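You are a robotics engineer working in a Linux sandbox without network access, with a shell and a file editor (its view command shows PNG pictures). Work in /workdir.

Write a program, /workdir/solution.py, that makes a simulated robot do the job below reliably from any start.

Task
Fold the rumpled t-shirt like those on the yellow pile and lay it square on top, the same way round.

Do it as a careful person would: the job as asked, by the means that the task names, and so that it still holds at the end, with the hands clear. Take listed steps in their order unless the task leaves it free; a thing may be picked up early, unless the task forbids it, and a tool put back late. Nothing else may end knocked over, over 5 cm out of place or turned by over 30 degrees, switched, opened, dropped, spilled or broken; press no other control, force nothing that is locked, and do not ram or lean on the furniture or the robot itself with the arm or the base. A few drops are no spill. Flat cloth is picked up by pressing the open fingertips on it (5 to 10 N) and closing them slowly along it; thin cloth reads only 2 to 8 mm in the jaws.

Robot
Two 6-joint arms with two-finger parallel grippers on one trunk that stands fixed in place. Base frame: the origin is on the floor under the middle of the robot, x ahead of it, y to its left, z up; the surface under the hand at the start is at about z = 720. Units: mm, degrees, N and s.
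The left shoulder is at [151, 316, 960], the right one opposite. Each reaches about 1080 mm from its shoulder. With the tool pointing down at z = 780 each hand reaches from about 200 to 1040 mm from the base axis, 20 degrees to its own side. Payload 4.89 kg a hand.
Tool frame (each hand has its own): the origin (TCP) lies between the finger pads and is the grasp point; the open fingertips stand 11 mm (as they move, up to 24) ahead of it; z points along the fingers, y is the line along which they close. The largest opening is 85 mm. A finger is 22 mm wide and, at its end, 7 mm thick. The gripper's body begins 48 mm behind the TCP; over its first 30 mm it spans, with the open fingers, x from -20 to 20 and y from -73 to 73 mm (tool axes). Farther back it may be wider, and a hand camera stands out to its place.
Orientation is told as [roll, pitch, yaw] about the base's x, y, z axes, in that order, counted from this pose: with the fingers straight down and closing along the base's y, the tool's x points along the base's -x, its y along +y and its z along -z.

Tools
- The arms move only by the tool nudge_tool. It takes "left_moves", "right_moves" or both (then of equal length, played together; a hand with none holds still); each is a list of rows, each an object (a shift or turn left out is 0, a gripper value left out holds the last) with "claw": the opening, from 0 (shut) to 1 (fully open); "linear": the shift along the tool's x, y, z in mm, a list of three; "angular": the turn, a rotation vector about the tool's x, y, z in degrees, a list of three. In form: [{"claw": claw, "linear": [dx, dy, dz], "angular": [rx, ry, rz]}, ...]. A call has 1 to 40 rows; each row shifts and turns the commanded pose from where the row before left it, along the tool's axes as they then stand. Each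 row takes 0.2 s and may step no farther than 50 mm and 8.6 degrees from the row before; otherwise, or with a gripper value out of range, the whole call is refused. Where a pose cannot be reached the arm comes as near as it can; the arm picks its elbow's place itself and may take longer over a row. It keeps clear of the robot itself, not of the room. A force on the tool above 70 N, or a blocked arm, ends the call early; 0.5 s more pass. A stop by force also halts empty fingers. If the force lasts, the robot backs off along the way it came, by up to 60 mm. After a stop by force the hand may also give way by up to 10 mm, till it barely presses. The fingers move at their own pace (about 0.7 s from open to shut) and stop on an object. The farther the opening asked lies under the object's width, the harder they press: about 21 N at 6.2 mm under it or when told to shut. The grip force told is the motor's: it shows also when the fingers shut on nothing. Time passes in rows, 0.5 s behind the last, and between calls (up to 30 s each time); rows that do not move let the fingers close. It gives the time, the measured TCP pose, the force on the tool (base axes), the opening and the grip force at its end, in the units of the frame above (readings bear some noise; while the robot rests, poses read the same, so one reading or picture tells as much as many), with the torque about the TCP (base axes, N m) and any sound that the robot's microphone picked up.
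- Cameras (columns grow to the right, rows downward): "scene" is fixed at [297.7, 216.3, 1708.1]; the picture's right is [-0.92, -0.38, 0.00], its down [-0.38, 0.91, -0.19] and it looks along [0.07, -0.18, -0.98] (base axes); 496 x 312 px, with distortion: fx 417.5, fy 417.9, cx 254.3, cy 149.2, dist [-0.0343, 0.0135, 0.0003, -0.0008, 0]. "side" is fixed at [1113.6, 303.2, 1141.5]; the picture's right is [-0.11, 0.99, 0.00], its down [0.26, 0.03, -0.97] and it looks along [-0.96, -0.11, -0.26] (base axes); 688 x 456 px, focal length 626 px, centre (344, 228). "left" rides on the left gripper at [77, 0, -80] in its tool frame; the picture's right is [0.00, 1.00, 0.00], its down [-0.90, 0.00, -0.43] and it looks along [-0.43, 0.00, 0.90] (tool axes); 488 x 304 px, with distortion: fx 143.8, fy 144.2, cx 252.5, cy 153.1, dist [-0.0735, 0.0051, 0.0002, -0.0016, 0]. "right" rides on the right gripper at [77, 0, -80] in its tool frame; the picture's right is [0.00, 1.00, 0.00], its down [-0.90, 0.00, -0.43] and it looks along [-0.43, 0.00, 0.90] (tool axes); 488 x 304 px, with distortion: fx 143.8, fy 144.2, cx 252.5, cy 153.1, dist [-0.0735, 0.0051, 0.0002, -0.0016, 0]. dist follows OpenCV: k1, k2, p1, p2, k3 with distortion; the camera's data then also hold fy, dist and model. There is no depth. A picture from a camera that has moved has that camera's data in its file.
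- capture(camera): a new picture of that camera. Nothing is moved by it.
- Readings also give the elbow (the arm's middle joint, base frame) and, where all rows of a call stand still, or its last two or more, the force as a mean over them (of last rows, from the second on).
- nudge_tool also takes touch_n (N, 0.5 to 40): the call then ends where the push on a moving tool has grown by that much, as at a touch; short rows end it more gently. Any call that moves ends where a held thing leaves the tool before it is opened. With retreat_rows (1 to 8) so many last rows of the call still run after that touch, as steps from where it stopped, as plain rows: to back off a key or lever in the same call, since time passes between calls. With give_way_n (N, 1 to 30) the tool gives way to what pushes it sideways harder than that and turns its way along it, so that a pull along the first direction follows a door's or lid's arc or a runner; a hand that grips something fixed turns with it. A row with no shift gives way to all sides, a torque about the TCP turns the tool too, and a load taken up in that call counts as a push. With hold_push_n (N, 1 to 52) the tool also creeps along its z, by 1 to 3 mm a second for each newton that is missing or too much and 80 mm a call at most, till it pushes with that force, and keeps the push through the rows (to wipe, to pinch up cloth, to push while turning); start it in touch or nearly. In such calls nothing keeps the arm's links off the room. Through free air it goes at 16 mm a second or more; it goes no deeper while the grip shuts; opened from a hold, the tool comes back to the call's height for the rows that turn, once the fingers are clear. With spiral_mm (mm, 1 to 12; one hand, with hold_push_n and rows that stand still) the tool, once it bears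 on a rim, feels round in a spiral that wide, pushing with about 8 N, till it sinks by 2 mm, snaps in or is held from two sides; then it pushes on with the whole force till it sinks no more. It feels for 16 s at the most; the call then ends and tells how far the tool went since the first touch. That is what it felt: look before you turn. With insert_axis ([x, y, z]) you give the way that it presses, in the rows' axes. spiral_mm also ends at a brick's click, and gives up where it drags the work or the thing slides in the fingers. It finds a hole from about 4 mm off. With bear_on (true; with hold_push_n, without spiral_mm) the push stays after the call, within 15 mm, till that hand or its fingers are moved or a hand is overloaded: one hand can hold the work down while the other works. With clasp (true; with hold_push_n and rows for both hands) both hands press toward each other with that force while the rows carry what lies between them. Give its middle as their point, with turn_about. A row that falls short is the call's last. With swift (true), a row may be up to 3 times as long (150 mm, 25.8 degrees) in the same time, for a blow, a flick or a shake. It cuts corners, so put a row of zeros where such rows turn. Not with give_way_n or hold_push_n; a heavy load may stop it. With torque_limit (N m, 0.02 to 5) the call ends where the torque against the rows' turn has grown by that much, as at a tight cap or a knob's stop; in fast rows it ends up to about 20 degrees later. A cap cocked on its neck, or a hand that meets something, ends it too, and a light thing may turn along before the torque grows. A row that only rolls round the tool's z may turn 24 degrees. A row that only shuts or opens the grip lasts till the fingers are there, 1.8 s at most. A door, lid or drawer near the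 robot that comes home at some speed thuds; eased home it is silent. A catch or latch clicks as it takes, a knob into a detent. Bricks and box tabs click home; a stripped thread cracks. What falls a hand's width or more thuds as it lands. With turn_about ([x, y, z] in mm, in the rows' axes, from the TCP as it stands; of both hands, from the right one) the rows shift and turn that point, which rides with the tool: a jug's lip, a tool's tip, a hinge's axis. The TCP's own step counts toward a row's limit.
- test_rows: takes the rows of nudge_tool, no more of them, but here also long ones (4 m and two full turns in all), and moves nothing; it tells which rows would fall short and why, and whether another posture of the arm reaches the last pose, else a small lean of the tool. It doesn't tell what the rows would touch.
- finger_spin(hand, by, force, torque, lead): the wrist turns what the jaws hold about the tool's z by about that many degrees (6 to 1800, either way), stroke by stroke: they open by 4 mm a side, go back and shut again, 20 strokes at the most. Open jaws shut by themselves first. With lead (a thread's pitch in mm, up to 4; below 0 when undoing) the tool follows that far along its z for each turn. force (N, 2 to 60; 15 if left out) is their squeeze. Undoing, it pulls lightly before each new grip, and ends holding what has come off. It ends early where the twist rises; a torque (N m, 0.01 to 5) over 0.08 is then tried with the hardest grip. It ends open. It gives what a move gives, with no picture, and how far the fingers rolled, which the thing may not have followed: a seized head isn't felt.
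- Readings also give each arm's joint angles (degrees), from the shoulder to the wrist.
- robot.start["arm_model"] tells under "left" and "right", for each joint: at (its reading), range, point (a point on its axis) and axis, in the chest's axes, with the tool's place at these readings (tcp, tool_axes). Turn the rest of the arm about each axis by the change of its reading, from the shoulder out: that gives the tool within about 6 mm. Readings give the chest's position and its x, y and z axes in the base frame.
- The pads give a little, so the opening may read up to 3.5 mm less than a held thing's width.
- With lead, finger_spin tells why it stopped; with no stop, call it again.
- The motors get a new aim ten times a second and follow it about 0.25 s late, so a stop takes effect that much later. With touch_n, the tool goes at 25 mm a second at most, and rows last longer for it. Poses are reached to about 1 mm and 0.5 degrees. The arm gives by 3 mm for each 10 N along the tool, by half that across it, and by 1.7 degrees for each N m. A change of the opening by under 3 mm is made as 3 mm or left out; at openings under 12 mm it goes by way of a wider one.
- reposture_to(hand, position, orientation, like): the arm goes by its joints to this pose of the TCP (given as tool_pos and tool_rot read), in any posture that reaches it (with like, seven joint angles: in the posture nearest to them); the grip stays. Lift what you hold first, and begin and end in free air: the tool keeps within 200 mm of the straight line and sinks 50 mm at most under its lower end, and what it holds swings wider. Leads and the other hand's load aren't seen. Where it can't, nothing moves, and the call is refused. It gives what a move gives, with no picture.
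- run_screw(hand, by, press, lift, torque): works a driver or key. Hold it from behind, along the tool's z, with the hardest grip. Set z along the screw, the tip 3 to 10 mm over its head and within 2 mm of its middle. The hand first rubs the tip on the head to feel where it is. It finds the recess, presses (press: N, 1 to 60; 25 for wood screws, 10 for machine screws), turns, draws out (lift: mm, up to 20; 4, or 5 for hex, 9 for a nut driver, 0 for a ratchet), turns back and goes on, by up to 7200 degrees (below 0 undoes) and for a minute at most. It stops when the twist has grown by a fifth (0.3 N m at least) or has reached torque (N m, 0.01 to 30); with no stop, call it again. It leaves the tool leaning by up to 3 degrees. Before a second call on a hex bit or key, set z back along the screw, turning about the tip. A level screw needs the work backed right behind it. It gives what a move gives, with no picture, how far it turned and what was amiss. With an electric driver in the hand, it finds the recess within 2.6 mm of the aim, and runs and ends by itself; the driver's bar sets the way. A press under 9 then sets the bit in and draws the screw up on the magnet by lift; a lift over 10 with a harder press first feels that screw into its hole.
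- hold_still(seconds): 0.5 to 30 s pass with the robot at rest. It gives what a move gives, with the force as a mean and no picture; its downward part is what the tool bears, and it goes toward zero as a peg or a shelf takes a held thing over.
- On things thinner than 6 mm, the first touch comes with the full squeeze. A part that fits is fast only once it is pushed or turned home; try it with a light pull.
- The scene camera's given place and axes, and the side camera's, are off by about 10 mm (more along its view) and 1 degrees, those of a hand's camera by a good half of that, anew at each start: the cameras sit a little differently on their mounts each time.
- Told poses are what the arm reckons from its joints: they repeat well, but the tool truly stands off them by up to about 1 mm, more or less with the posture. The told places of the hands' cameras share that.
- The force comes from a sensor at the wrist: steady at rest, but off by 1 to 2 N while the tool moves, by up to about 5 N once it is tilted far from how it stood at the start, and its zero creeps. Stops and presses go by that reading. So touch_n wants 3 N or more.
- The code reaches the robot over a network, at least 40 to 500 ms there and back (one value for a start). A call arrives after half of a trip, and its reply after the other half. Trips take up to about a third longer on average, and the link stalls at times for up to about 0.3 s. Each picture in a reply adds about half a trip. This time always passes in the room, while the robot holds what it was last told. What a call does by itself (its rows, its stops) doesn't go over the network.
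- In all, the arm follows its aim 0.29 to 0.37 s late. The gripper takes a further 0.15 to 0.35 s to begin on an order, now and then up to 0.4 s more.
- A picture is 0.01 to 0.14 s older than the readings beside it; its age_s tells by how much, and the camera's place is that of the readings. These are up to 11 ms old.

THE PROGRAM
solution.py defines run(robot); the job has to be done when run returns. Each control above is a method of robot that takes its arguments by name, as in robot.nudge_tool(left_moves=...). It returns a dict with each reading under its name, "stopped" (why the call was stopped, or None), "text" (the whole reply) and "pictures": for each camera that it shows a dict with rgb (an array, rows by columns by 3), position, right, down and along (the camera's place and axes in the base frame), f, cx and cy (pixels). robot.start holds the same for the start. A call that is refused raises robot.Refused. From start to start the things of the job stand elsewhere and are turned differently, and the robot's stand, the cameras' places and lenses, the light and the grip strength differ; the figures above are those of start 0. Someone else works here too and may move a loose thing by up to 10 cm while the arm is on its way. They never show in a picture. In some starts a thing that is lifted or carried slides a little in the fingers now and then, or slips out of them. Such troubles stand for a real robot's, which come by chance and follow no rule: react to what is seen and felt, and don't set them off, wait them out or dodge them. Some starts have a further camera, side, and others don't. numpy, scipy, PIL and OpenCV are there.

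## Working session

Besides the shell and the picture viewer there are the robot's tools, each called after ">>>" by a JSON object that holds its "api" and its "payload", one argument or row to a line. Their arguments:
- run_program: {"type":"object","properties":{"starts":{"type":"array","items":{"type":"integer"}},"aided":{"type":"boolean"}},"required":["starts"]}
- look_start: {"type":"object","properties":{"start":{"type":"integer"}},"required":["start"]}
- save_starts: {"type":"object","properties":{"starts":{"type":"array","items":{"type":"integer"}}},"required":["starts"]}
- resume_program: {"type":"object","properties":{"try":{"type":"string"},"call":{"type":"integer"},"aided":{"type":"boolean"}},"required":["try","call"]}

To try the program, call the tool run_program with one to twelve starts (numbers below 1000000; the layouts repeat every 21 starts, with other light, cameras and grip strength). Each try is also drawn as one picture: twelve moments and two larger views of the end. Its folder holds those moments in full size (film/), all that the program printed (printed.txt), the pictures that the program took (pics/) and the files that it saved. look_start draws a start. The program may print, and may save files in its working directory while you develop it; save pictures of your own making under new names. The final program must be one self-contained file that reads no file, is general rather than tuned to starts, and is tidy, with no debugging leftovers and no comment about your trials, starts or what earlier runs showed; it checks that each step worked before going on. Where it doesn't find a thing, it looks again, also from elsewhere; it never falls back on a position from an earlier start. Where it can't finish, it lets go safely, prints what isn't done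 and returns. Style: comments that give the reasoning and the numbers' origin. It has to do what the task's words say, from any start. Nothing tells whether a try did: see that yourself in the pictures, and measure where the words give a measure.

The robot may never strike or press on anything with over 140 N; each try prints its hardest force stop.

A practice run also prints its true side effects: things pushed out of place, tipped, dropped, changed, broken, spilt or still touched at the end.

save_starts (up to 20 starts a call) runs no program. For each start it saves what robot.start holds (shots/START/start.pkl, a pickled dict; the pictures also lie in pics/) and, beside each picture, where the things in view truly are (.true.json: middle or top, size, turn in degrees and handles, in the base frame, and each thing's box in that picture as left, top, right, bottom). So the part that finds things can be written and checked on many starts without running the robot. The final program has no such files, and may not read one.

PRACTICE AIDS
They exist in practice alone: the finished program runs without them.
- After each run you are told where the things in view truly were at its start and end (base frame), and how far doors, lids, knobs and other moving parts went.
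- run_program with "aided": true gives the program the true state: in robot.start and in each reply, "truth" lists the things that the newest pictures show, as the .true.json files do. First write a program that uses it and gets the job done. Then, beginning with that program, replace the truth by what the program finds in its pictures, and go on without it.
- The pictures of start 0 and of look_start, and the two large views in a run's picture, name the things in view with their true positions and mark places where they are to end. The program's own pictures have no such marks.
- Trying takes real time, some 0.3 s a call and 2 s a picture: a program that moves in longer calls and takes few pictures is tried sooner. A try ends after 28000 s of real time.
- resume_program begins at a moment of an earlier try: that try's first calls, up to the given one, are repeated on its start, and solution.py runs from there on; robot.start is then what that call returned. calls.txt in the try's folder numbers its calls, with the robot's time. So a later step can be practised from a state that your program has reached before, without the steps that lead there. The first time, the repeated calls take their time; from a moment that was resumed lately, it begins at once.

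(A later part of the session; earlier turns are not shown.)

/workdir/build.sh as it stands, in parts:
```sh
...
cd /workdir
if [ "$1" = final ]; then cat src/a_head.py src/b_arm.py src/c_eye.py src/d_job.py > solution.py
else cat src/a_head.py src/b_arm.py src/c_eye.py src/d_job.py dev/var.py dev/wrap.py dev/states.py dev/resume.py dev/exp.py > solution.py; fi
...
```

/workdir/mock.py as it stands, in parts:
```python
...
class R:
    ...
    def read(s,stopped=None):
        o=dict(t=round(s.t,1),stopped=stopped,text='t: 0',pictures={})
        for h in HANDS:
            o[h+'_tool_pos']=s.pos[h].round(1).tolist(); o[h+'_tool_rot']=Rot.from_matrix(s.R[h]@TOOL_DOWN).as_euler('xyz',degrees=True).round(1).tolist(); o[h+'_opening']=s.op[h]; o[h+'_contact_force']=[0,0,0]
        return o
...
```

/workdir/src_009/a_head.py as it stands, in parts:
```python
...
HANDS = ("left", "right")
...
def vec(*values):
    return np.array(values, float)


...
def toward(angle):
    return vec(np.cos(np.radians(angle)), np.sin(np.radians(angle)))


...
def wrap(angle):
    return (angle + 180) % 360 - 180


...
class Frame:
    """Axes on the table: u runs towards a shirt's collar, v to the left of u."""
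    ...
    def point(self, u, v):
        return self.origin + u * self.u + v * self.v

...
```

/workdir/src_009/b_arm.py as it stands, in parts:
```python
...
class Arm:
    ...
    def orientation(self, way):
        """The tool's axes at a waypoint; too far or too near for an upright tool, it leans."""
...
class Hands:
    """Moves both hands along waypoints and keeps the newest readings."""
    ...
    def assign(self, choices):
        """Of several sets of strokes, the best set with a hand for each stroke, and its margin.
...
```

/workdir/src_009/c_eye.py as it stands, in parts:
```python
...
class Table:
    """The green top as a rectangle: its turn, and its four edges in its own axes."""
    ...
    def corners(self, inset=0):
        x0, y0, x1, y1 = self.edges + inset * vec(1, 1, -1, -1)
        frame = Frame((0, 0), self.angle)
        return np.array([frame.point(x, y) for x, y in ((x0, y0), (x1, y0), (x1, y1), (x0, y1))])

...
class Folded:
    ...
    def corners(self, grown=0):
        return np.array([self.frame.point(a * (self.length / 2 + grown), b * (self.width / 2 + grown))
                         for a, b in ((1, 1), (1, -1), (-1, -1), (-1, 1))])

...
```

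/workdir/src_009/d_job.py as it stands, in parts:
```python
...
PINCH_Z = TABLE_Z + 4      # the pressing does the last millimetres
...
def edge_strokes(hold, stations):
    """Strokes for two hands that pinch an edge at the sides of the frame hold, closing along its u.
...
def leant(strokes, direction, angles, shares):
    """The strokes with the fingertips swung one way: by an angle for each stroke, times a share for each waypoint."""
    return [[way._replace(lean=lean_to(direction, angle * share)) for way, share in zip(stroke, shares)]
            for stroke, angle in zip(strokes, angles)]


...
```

View /workdir/tmp/a.png

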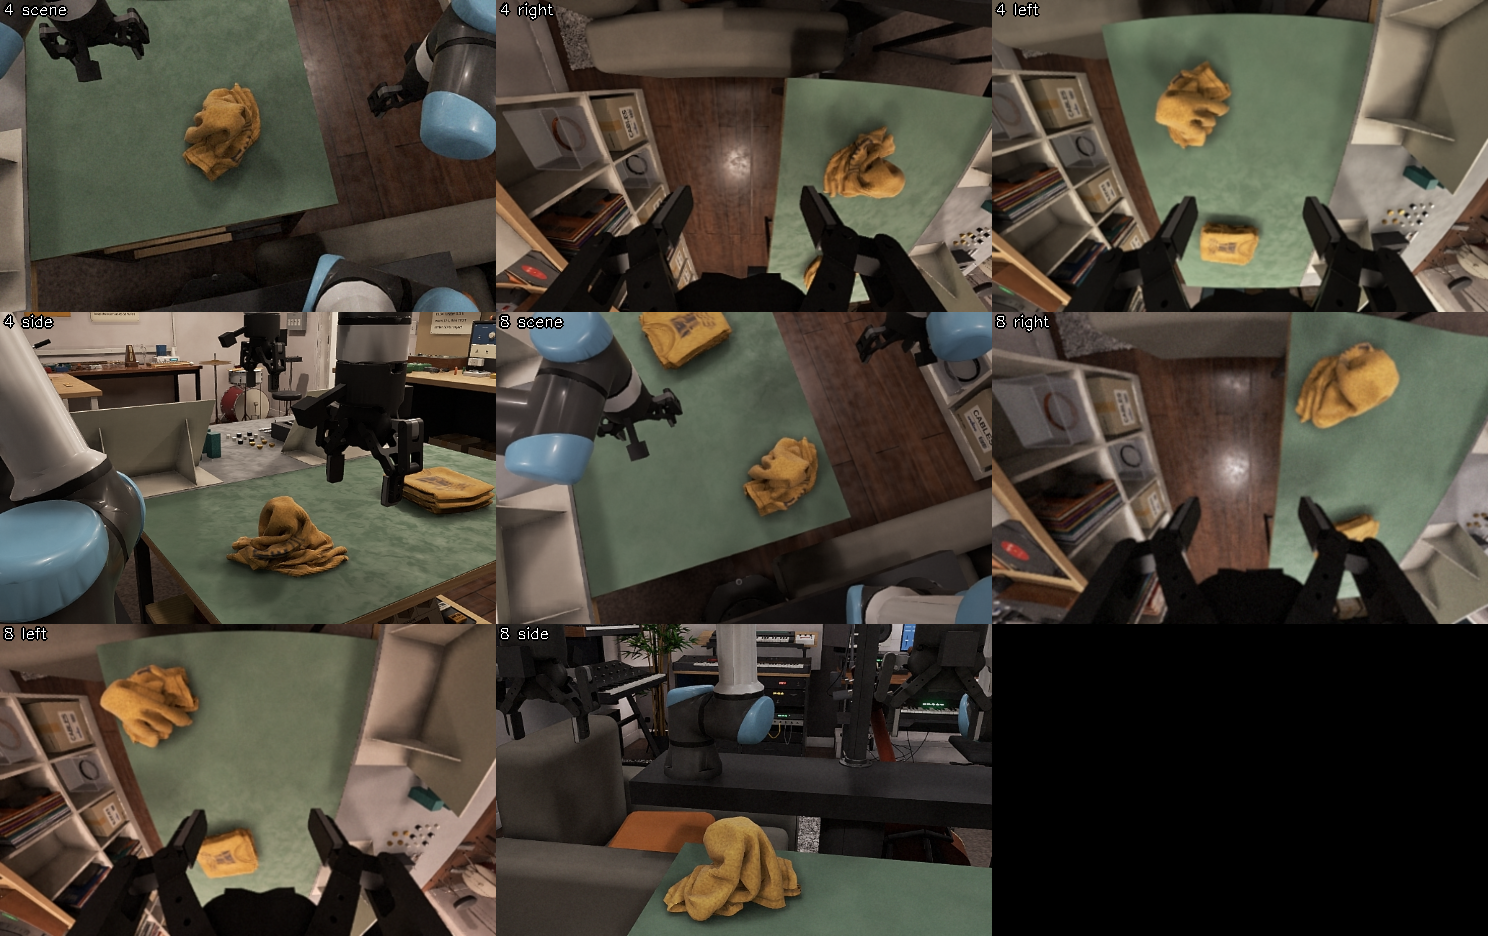

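```bash
cd /workdir; cat mock.py; python3 - <<'EOF'
import pickle,numpy as np
exec(''.join(open('/workdir/src/'+f).read() for f in('a_head.py','b_arm.py','c_eye.py')))
for s in (4,8):
    d=pickle.load(open(f'shots/{s}/start.pkl','rb'))
    T=Table([d['pictures'][h] for h in HANDS]); print(s,T.angle,T.edges,T.corners().round())
EOF
```

```text
"""Kinematic stand-in: scripted shirt shapes, only to catch exceptions and bad plans."""
import sys,os,pickle,glob,time,json
import numpy as np, cv2
from scipy.spatial.transform import Rotation as Rot
os.makedirs('/workdir/tmp/mock',exist_ok=True); os.chdir('/workdir/tmp/mock')
for f in glob.glob('*'): os.remove(f)
sys.path.insert(0,'/workdir'); import solution as S
from solution import *
lay=int(sys.argv[1]); FACE=int(sys.argv[2]) if len(sys.argv)>2 else 1
PILES={0:(370,-327,14),1:(470,-341,-1),13:(501,-318,-25),14:(528,-330,-23),19:(441,-379,8),2:(483,-317,8),3:(448,-402,18),5:(525,-384,-31),7:(457,-363,-31),9:(498,-394,-18),6:(464,-297,-1),10:(417,-288,0),11:(486,-316,3),12:(441,-314,-3),15:(473,-328,-16),18:(414,-307,-13),20:(562,-372,9),4:(1073,-74,81),8:(991,-91,104)}
st=pickle.load(open(f'/workdir/shots/{lay}/start.pkl','rb'))
TB=S.Table([st['pictures'][h] for h in HANDS]); TB.calibrate([(h,st['pictures'][h]) for h in HANDS]); print('table',TB.edges.round())
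if lay in(4,8): TB.edges[2]=TB.edges[0]+1250
else: TB.edges[1]=TB.edges[3]-1250
PF=Frame(PILES[lay][:2],PILES[lay][2])
half=[(0,172),(305,172),(300,212),(378,257),(435,165),(480,50)]
FLAT=half+[(u,-v) for u,v in half[::-1]]
def rect(u0,u1,v0,v1): return [(u0,v0),(u1,v0),(u1,v1),(u0,v1)]
class R:
    class Refused(Exception): pass
    def __init__(s):
        s.pos={h:np.array(st[h+'_tool_pos']) for h in HANDS}; s.R={h:Rot.from_euler('xyz',st[h+'_tool_rot'],degrees=True).as_matrix()@TOOL_DOWN for h in HANDS}
        s.op={h:85. for h in HANDS}; s.t=0; s.stage='heap'; s.up=bool(FACE); s.ptop=780; s.ends=None
        s.frame=Frame((420,200) if lay not in(4,8) else (500,-180),30); s.poly=[(150,0),(60,90),(-100,80),(-120,-70),(40,-90)]; s.ink=[]
        s.start=dict(st); s.start.update(s.read()); s.start['pictures']={h:s.render(h) for h in HANDS}; s.ntaut=0
        s.start['truth']=[dict(name='tour t-shirt',centre=[{v:k for k,v in S._HEAPS.items()}[lay],0,0])] if hasattr(S,'_HEAPS') else []
    def read(s,stopped=None):
        o=dict(t=round(s.t,1),stopped=stopped,text='t: 0',pictures={})
        for h in HANDS:
            o[h+'_tool_pos']=s.pos[h].round(1).tolist(); o[h+'_tool_rot']=Rot.from_matrix(s.R[h]@TOOL_DOWN).as_euler('xyz',degrees=True).round(1).tolist(); o[h+'_opening']=s.op[h]; o[h+'_contact_force']=[0,0,0]
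        return o
    def tip(s,h): return s.pos[h]+24*s.R[h][:,2]
    def nudge_tool(s,touch_n=None,hold_push_n=None,**k):
        assert len({len(r) for r in k.values()})==1
        stop=None; held=[h for h in HANDS if s.op[h]<5]; tips={h:s.tip(h) for h in HANDS}
        worst=(999,)
        for i in range(len(next(iter(k.values())))):
            if i: worst=min(worst,s.gap()+(i,))
            for key,rows in k.items():
                h=key.split('_')[0]; assert 1<=len(rows)<=40; json.dumps(rows); r=rows[i]
                l=np.array(r.get('linear',[0,0,0.]));a=np.array(r.get('angular',[0,0,0.])); assert np.linalg.norm(l)<=50 and np.linalg.norm(a)<=8.6,(l,a)
                s.pos[h]=s.pos[h]+s.R[h]@l; s.R[h]=s.R[h]@Rot.from_rotvec(a,degrees=True).as_matrix()
                if 'claw' in r: assert 0<=r['claw']<=1; s.op[h]=max(r['claw']*85,2.)
        worst=min(worst,s.gap()+(i,))
        if worst[0]<30: S.log('   TIGHT',worst); print('TIGHT',[f.name for f in __import__('traceback').extract_stack() if 'solution' in f.filename and f.name not in('traced','run','work','attempt','send','nudge_tool')],worst)
        s.t+=.2*len(rows)+.8+4*bool(hold_push_n)
        fn=[f.name for f in __import__('traceback').extract_stack()]
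        if touch_n:
            s.ntaut+=1; span=(500 if s.ntaut==1 else 585) if 'stretch_out' in fn else 530 if 'lay_by_sleeves' in fn else 330
            m=(s.pos['left']+s.pos['right'])/2; d=unit(s.pos['left']-s.pos['right'])
            for h in HANDS: s.pos[h]=m+SIDE[h]*d*span/2
            stop='the force on the tool changed by as much as was asked'
        if 'trail' in fn and len(held)==1:
            h=held[0]; s.frame=Frame(s.tip(h)[:2],bearing(s.tip(OTHER[h])-s.tip(h)-vec(68,0,0))); s.poly=[(100,40),(100,-40),(400,-50),(450,0),(400,60)]; s.ink=[]
        if len(held)==2 and s.op['left']>5:
            m=(tips['left']+tips['right'])[:2]/2; line=unit((tips['left']-tips['right'])[:2]); n=leftward(line)
            if 'lay' in fn:
                n=n*np.sign(n@(m-s.last)); f=Frame(m,bearing(-n))
                if 'stretch_out' in fn: s.frame=f; s.poly=[(0,295),(0,-295),(60,-290),(180,-190),(280,140),(190,170),(150,110)]; s.ink=[]
                elif 'lay_by_sleeves' in fn:
                    s.frame=Frame(f.point(370,0),f.angle+180); hf=[(0,172),(305,172),(340,230),(370,260)]; s.poly=hf+[(u,-v) for u,v in hf[::-1]]; s.ink=[] if s.up else [rect(330,360,-25,25)]
                else:
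                    if s.turned_over(f): s.up=not s.up
                    s.frame=Frame(f.point(-15,0),f.angle); s.poly=FLAT; s.ink=[rect(320,400,-30,30)] if s.up else []
            elif 'stack' in fn: s.poly=None; s.ptop=805
            elif 'fold_side' in fn:
                sg=np.sign(s.frame.local(s.grab)[1]); s.poly=[(u,sg*min(sg*v,95)) for u,v in s.poly]
            elif 'fold' in fn:
                s.poly=rect(240,480,-95,95)
        if hold_push_n and len(k)==2: s.grab=(s.tip('left')+s.tip('right'))[:2]/2; s.line0=(s.tip('left')-s.tip('right'))[:2]
        if 'take_off_pile' in fn: s.ptop=780
        if touch_n: s.last=(s.tip('left')+s.tip('right'))[:2]/2
        return s.read(stop)
    def gap(s):
        L=[]
        for h in HANDS:
            A=Arm(st,h); A.orientation=lambda w,h=h:s.R[h]; yaw=bearing(-s.R[h][:,0]); hd=A.heading(s.tip(h)); L.append(A.links(Way(s.tip(h),hd+wrap(yaw-hd))))
        g=segment_gaps(L[0][0],L[1][0])-Arm.RADII[:,None]-Arm.RADII[None]; i,j=np.unravel_index(g.argmin(),g.shape); N='shoulder upper fore w1 w2 hand jaws cam'.split()
        return min((round(g.min()),N[i]+'-'+N[j]),(round(L[0][1])+10,'left limit'),(round(L[1][1])+10,'right limit'))
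    def turned_over(s,f): return np.sign(s.frame.v@s.line0)!=np.sign(f.v@(s.tip('left')-s.tip('right'))[:2])
    def render(s,h):
        v=dict(st['pictures'][h]); A=s.R[h]
        v.update(position=s.pos[h]+A@[77,0,-80],right=A@[0,1,0],down=A@unit(vec(-.9,0,-.43)),along=A@unit(vec(-.43,0,.9)))
        im=np.full((304*3,488*3,3),(120,100,100),np.uint8)
        def poly(P,z,c):
            P=np.array(P,float); Q=np.concatenate([np.linspace(a,b,30) for a,b in zip(P,np.roll(P,-1,0))])
            c_=(on_plane(Q,z)-v['position'])@np.array([v['right'],v['down'],v['along']]).T; x=c_[:,:2]/np.maximum(c_[:,2:],1); r=np.linalg.norm(x,axis=1,keepdims=True); x*=np.minimum(1,2.9/r)
            W=v['position']+np.c_[x,np.ones(len(x))]@np.array([v['right'],v['down'],v['along']])*100
            cv2.fillPoly(im,[np.round((project(v,W)*3+1)*8).astype(np.int32)],c,shift=3)
        poly(TB.corners(),720,(100,150,115))
        if s.poly: poly([s.frame.point(*q) for q in s.poly],722,(210,160,60))
        for k in s.ink if s.poly else []: poly([s.frame.point(*q) for q in k],722,(70,60,60))
        for z in(730,750,772,s.ptop-8): poly([PF.point(*q) for q in rect(-116,116,-103,103)],z,(210,160,60))
        poly([PF.point(*q) for q in rect(-35,39,-24,40)],s.ptop,(70,60,60)); poly([PF.point(*q) for q in rect(-81,-45,-50,66)],s.ptop,(140,110,60))
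        v['rgb']=cv2.resize(im,(488,304),interpolation=cv2.INTER_AREA); return v
    def capture(s,camera): s.t+=.3; return dict(s.read(),pictures={camera:s.render(camera)})
t=time.time(); r=R(); S.run(r); print('cpu',round(time.time()-t,1),'t',round(r.t))
4 -0.11278533935546875 [ 317.69764041 -368.98214888 1395.98801987  327.0022509 ] [[ 317. -370.]
 [1395. -372.]
 [1397.  324.]
 [ 318.  326.]]
8 0.0 [ 328.    -369.288 1332.     308.   ] [[ 328. -369.]
 [1332. -369.]
 [1332.  308.]
 [ 328.  308.]]
```

```bash
cd /workdir; cat > t_far.py <<'EOF'
import pickle,numpy as np,sys
exec(''.join(open('/workdir/src/'+f).read() for f in('a_head.py','b_arm.py','c_eye.py','d_job.py')))
class R: start=pickle.load(open('shots/4/start.pkl','rb'))
H=Hands(R)
def plan(px,py,th,lean_sets):
    pf=Frame((px,py),th); L=232; top=778
    hold=Frame((560,0),0); span=165; goal=Frame(pf.origin,th+180); turn=wrap(th-hold.angle); hanging=L-18; high=top+hanging+20
    stations=[(hold.origin,PINCH_Z,0,span),(hold.point(-.3*hanging,0),720+.6*hanging,0,span),(hold.point(-.7*hanging,0),high,0,span),(goal.point(-L/2-25,0),high,turn,span)]
    for slant in (97,75,55,35,15,0):
        u,z=(hanging-35*min(1,slant/55))*toward(slant); stations.append((goal.point(u-L/2-18,0),top+z+20,turn,span))
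    stations+=[(stations[-1][0]+15*goal.u,top+55,turn,span)]
    out=[]
    for d,leans,shares in lean_sets:
        tr,m=H.assign([leant(edge_strokes(hold,stations),d,leans,np.interp(range(len(stations)),*shares))])
        ml=tr and max(np.degrees(np.arccos(min(1,-H.arms[h].orientation(w)[2,2]))) for h in tr for w in tr[h])
        out.append((round(m) if tr else None,ml and round(ml)))
    return out
sets=[(vec(1,0),l,((1,3),(0,1))) for l in((0,0),(20,0),(0,20),(35,0),(0,35),(20,20),(40,20))]
for th in (81,104,60):
  for px in (900,850,800,750):
    for py in (-80,-160): print(th,px,py,plan(px,py,th,sets))
EOF
python3 t_far.py
```

```text
81 900 -80 [(-3, 48), (5, 48), (-34, 51), (15, 48), (-45, 55), (-22, 51), (4, 51)]
81 900 -160 [(-21, 38), (-4, 38), (-36, 39), (10, 38), (-41, 41), (-25, 39), (-7, 40)]
81 850 -80 [(-23, 36), (17, 36), (-50, 37), (17, 36), (-59, 40), (-20, 37), (14, 40)]
81 850 -160 [(-21, 28), (-4, 28), (-36, 29), (10, 35), (-58, 35), (-26, 29), (-7, 40)]
81 800 -80 [(-14, 26), (18, 26), (-51, 27), (18, 35), (-59, 35), (-20, 27), (19, 40)]
81 800 -160 [(-21, 18), (-4, 20), (-57, 20), (10, 35), (-60, 35), (-26, 20), (-7, 40)]
81 750 -80 [(-13, 16), (19, 20), (-50, 20), (19, 35), (-59, 35), (-19, 20), (21, 40)]
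81 750 -160 [(-23, 10), (-2, 20), (-58, 20), (8, 35), (-60, 35), (-26, 20), (-5, 40)]
104 900 -80 [(-49, 38), (-45, 38), (-85, 39), (-9, 38), (-85, 42), (-73, 39), (-38, 40)]
104 900 -160 [(-59, 34), (-39, 39), (-80, 34), (-8, 46), (-83, 35), (-71, 39), (-28, 50)]
104 850 -80 [(-69, 26), (-24, 26), (-85, 29), (-8, 35), (-83, 35), (-59, 29), (-28, 40)]
104 850 -160 [(-66, 24), (-24, 28), (-85, 24), (-8, 36), (-83, 35), (-42, 28), (-28, 40)]
104 800 -80 [(-57, 18), (-21, 20), (-83, 22), (-6, 35), (-73, 35), (-46, 22), (-25, 40)]
104 800 -160 [(-57, 16), (-21, 21), (-85, 20), (-6, 35), (-84, 35), (-46, 21), (-25, 40)]
104 750 -80 [(-46, 10), (-21, 20), (-85, 20), (-6, 35), (-73, 35), (-46, 20), (-25, 40)]
104 750 -160 [(-46, 8), (-21, 20), (-83, 20), (-6, 35), (-73, 35), (-46, 20), (-25, 40)]
60 900 -80 [(14, 58), (47, 58), (2, 61), (67, 58), (-88, 60), (13, 61), (46, 61)]
60 900 -160 [(41, 46), (36, 46), (18, 45), (56, 46), (15, 48), (4, 45), (37, 45)]
60 850 -80 [(14, 40), (56, 40), (2, 41), (77, 40), (-3, 44), (13, 41), (54, 41)]
60 850 -160 [(7, 32), (46, 32), (-2, 33), (61, 35), (-3, 35), (4, 33), (44, 40)]
60 800 -80 [(15, 28), (64, 28), (2, 29), (77, 35), (-3, 35), (14, 29), (56, 40)]
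60 800 -160 [(5, 22), (56, 22), (-3, 22), (61, 35), (-3, 35), (4, 22), (49, 40)]
60 750 -80 [(15, 18), (71, 20), (3, 22), (77, 35), (-3, 35), (15, 22), (57, 40)]
60 750 -160 [(5, 12), (61, 20), (-3, 20), (61, 35), (-3, 35), (4, 20), (49, 40)]
```

```bash
cd /workdir; python3 - <<'EOF'
s=open('t_far.py').read()
s=s[:s.index('sets=')]+'''sets=[(vec(1,0),l,((1,3),(0,1))) for l in((0,0),(20,0))]
for th in (50,40,30,15):
  for px in (800,750):
    print(th,px,[(py,plan(px,py,th,sets)) for py in (0,-80,-160,-200)])
'''
exec(s)
EOF
```

```text
50 800 [(0, [(42, 38), (76, 38)]), (-80, [(32, 28), (76, 28)]), (-160, [(21, 22), (66, 22)]), (-200, [(16, 20), (62, 20)])]
50 750 [(0, [(43, 26), (76, 26)]), (-80, [(33, 18), (76, 20)]), (-160, [(21, 12), (71, 20)]), (-200, [(16, 10), (66, 20)])]
40 800 [(0, [(58, 36), (77, 36)]), (-80, [(49, 28), (77, 28)]), (-160, [(39, 22), (72, 22)]), (-200, [(33, 20), (68, 20)])]
40 750 [(0, [(59, 26), (77, 26)]), (-80, [(50, 18), (77, 20)]), (-160, [(39, 12), (72, 20)]), (-200, [(33, 10), (68, 20)])]
30 800 [(0, [(70, 34), (77, 34)]), (-80, [(64, 26), (77, 26)]), (-160, [(56, 20), (74, 20)]), (-200, [(51, 22), (69, 25)])]
30 750 [(0, [(71, 24), (77, 24)]), (-80, [(64, 16), (77, 20)]), (-160, [(56, 12), (74, 20)]), (-200, [(51, 14), (69, 20)])]
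15 800 [(0, [(76, 28), (77, 28)]), (-80, [(76, 22), (77, 22)]), (-160, [(73, 26), (77, 29)]), (-200, [(70, 32), (73, 33)])]
15 750 [(0, [(76, 18), (77, 20)]), (-80, [(76, 12), (77, 20)]), (-160, [(73, 18), (77, 20)]), (-200, [(70, 22), (73, 25)])]
```

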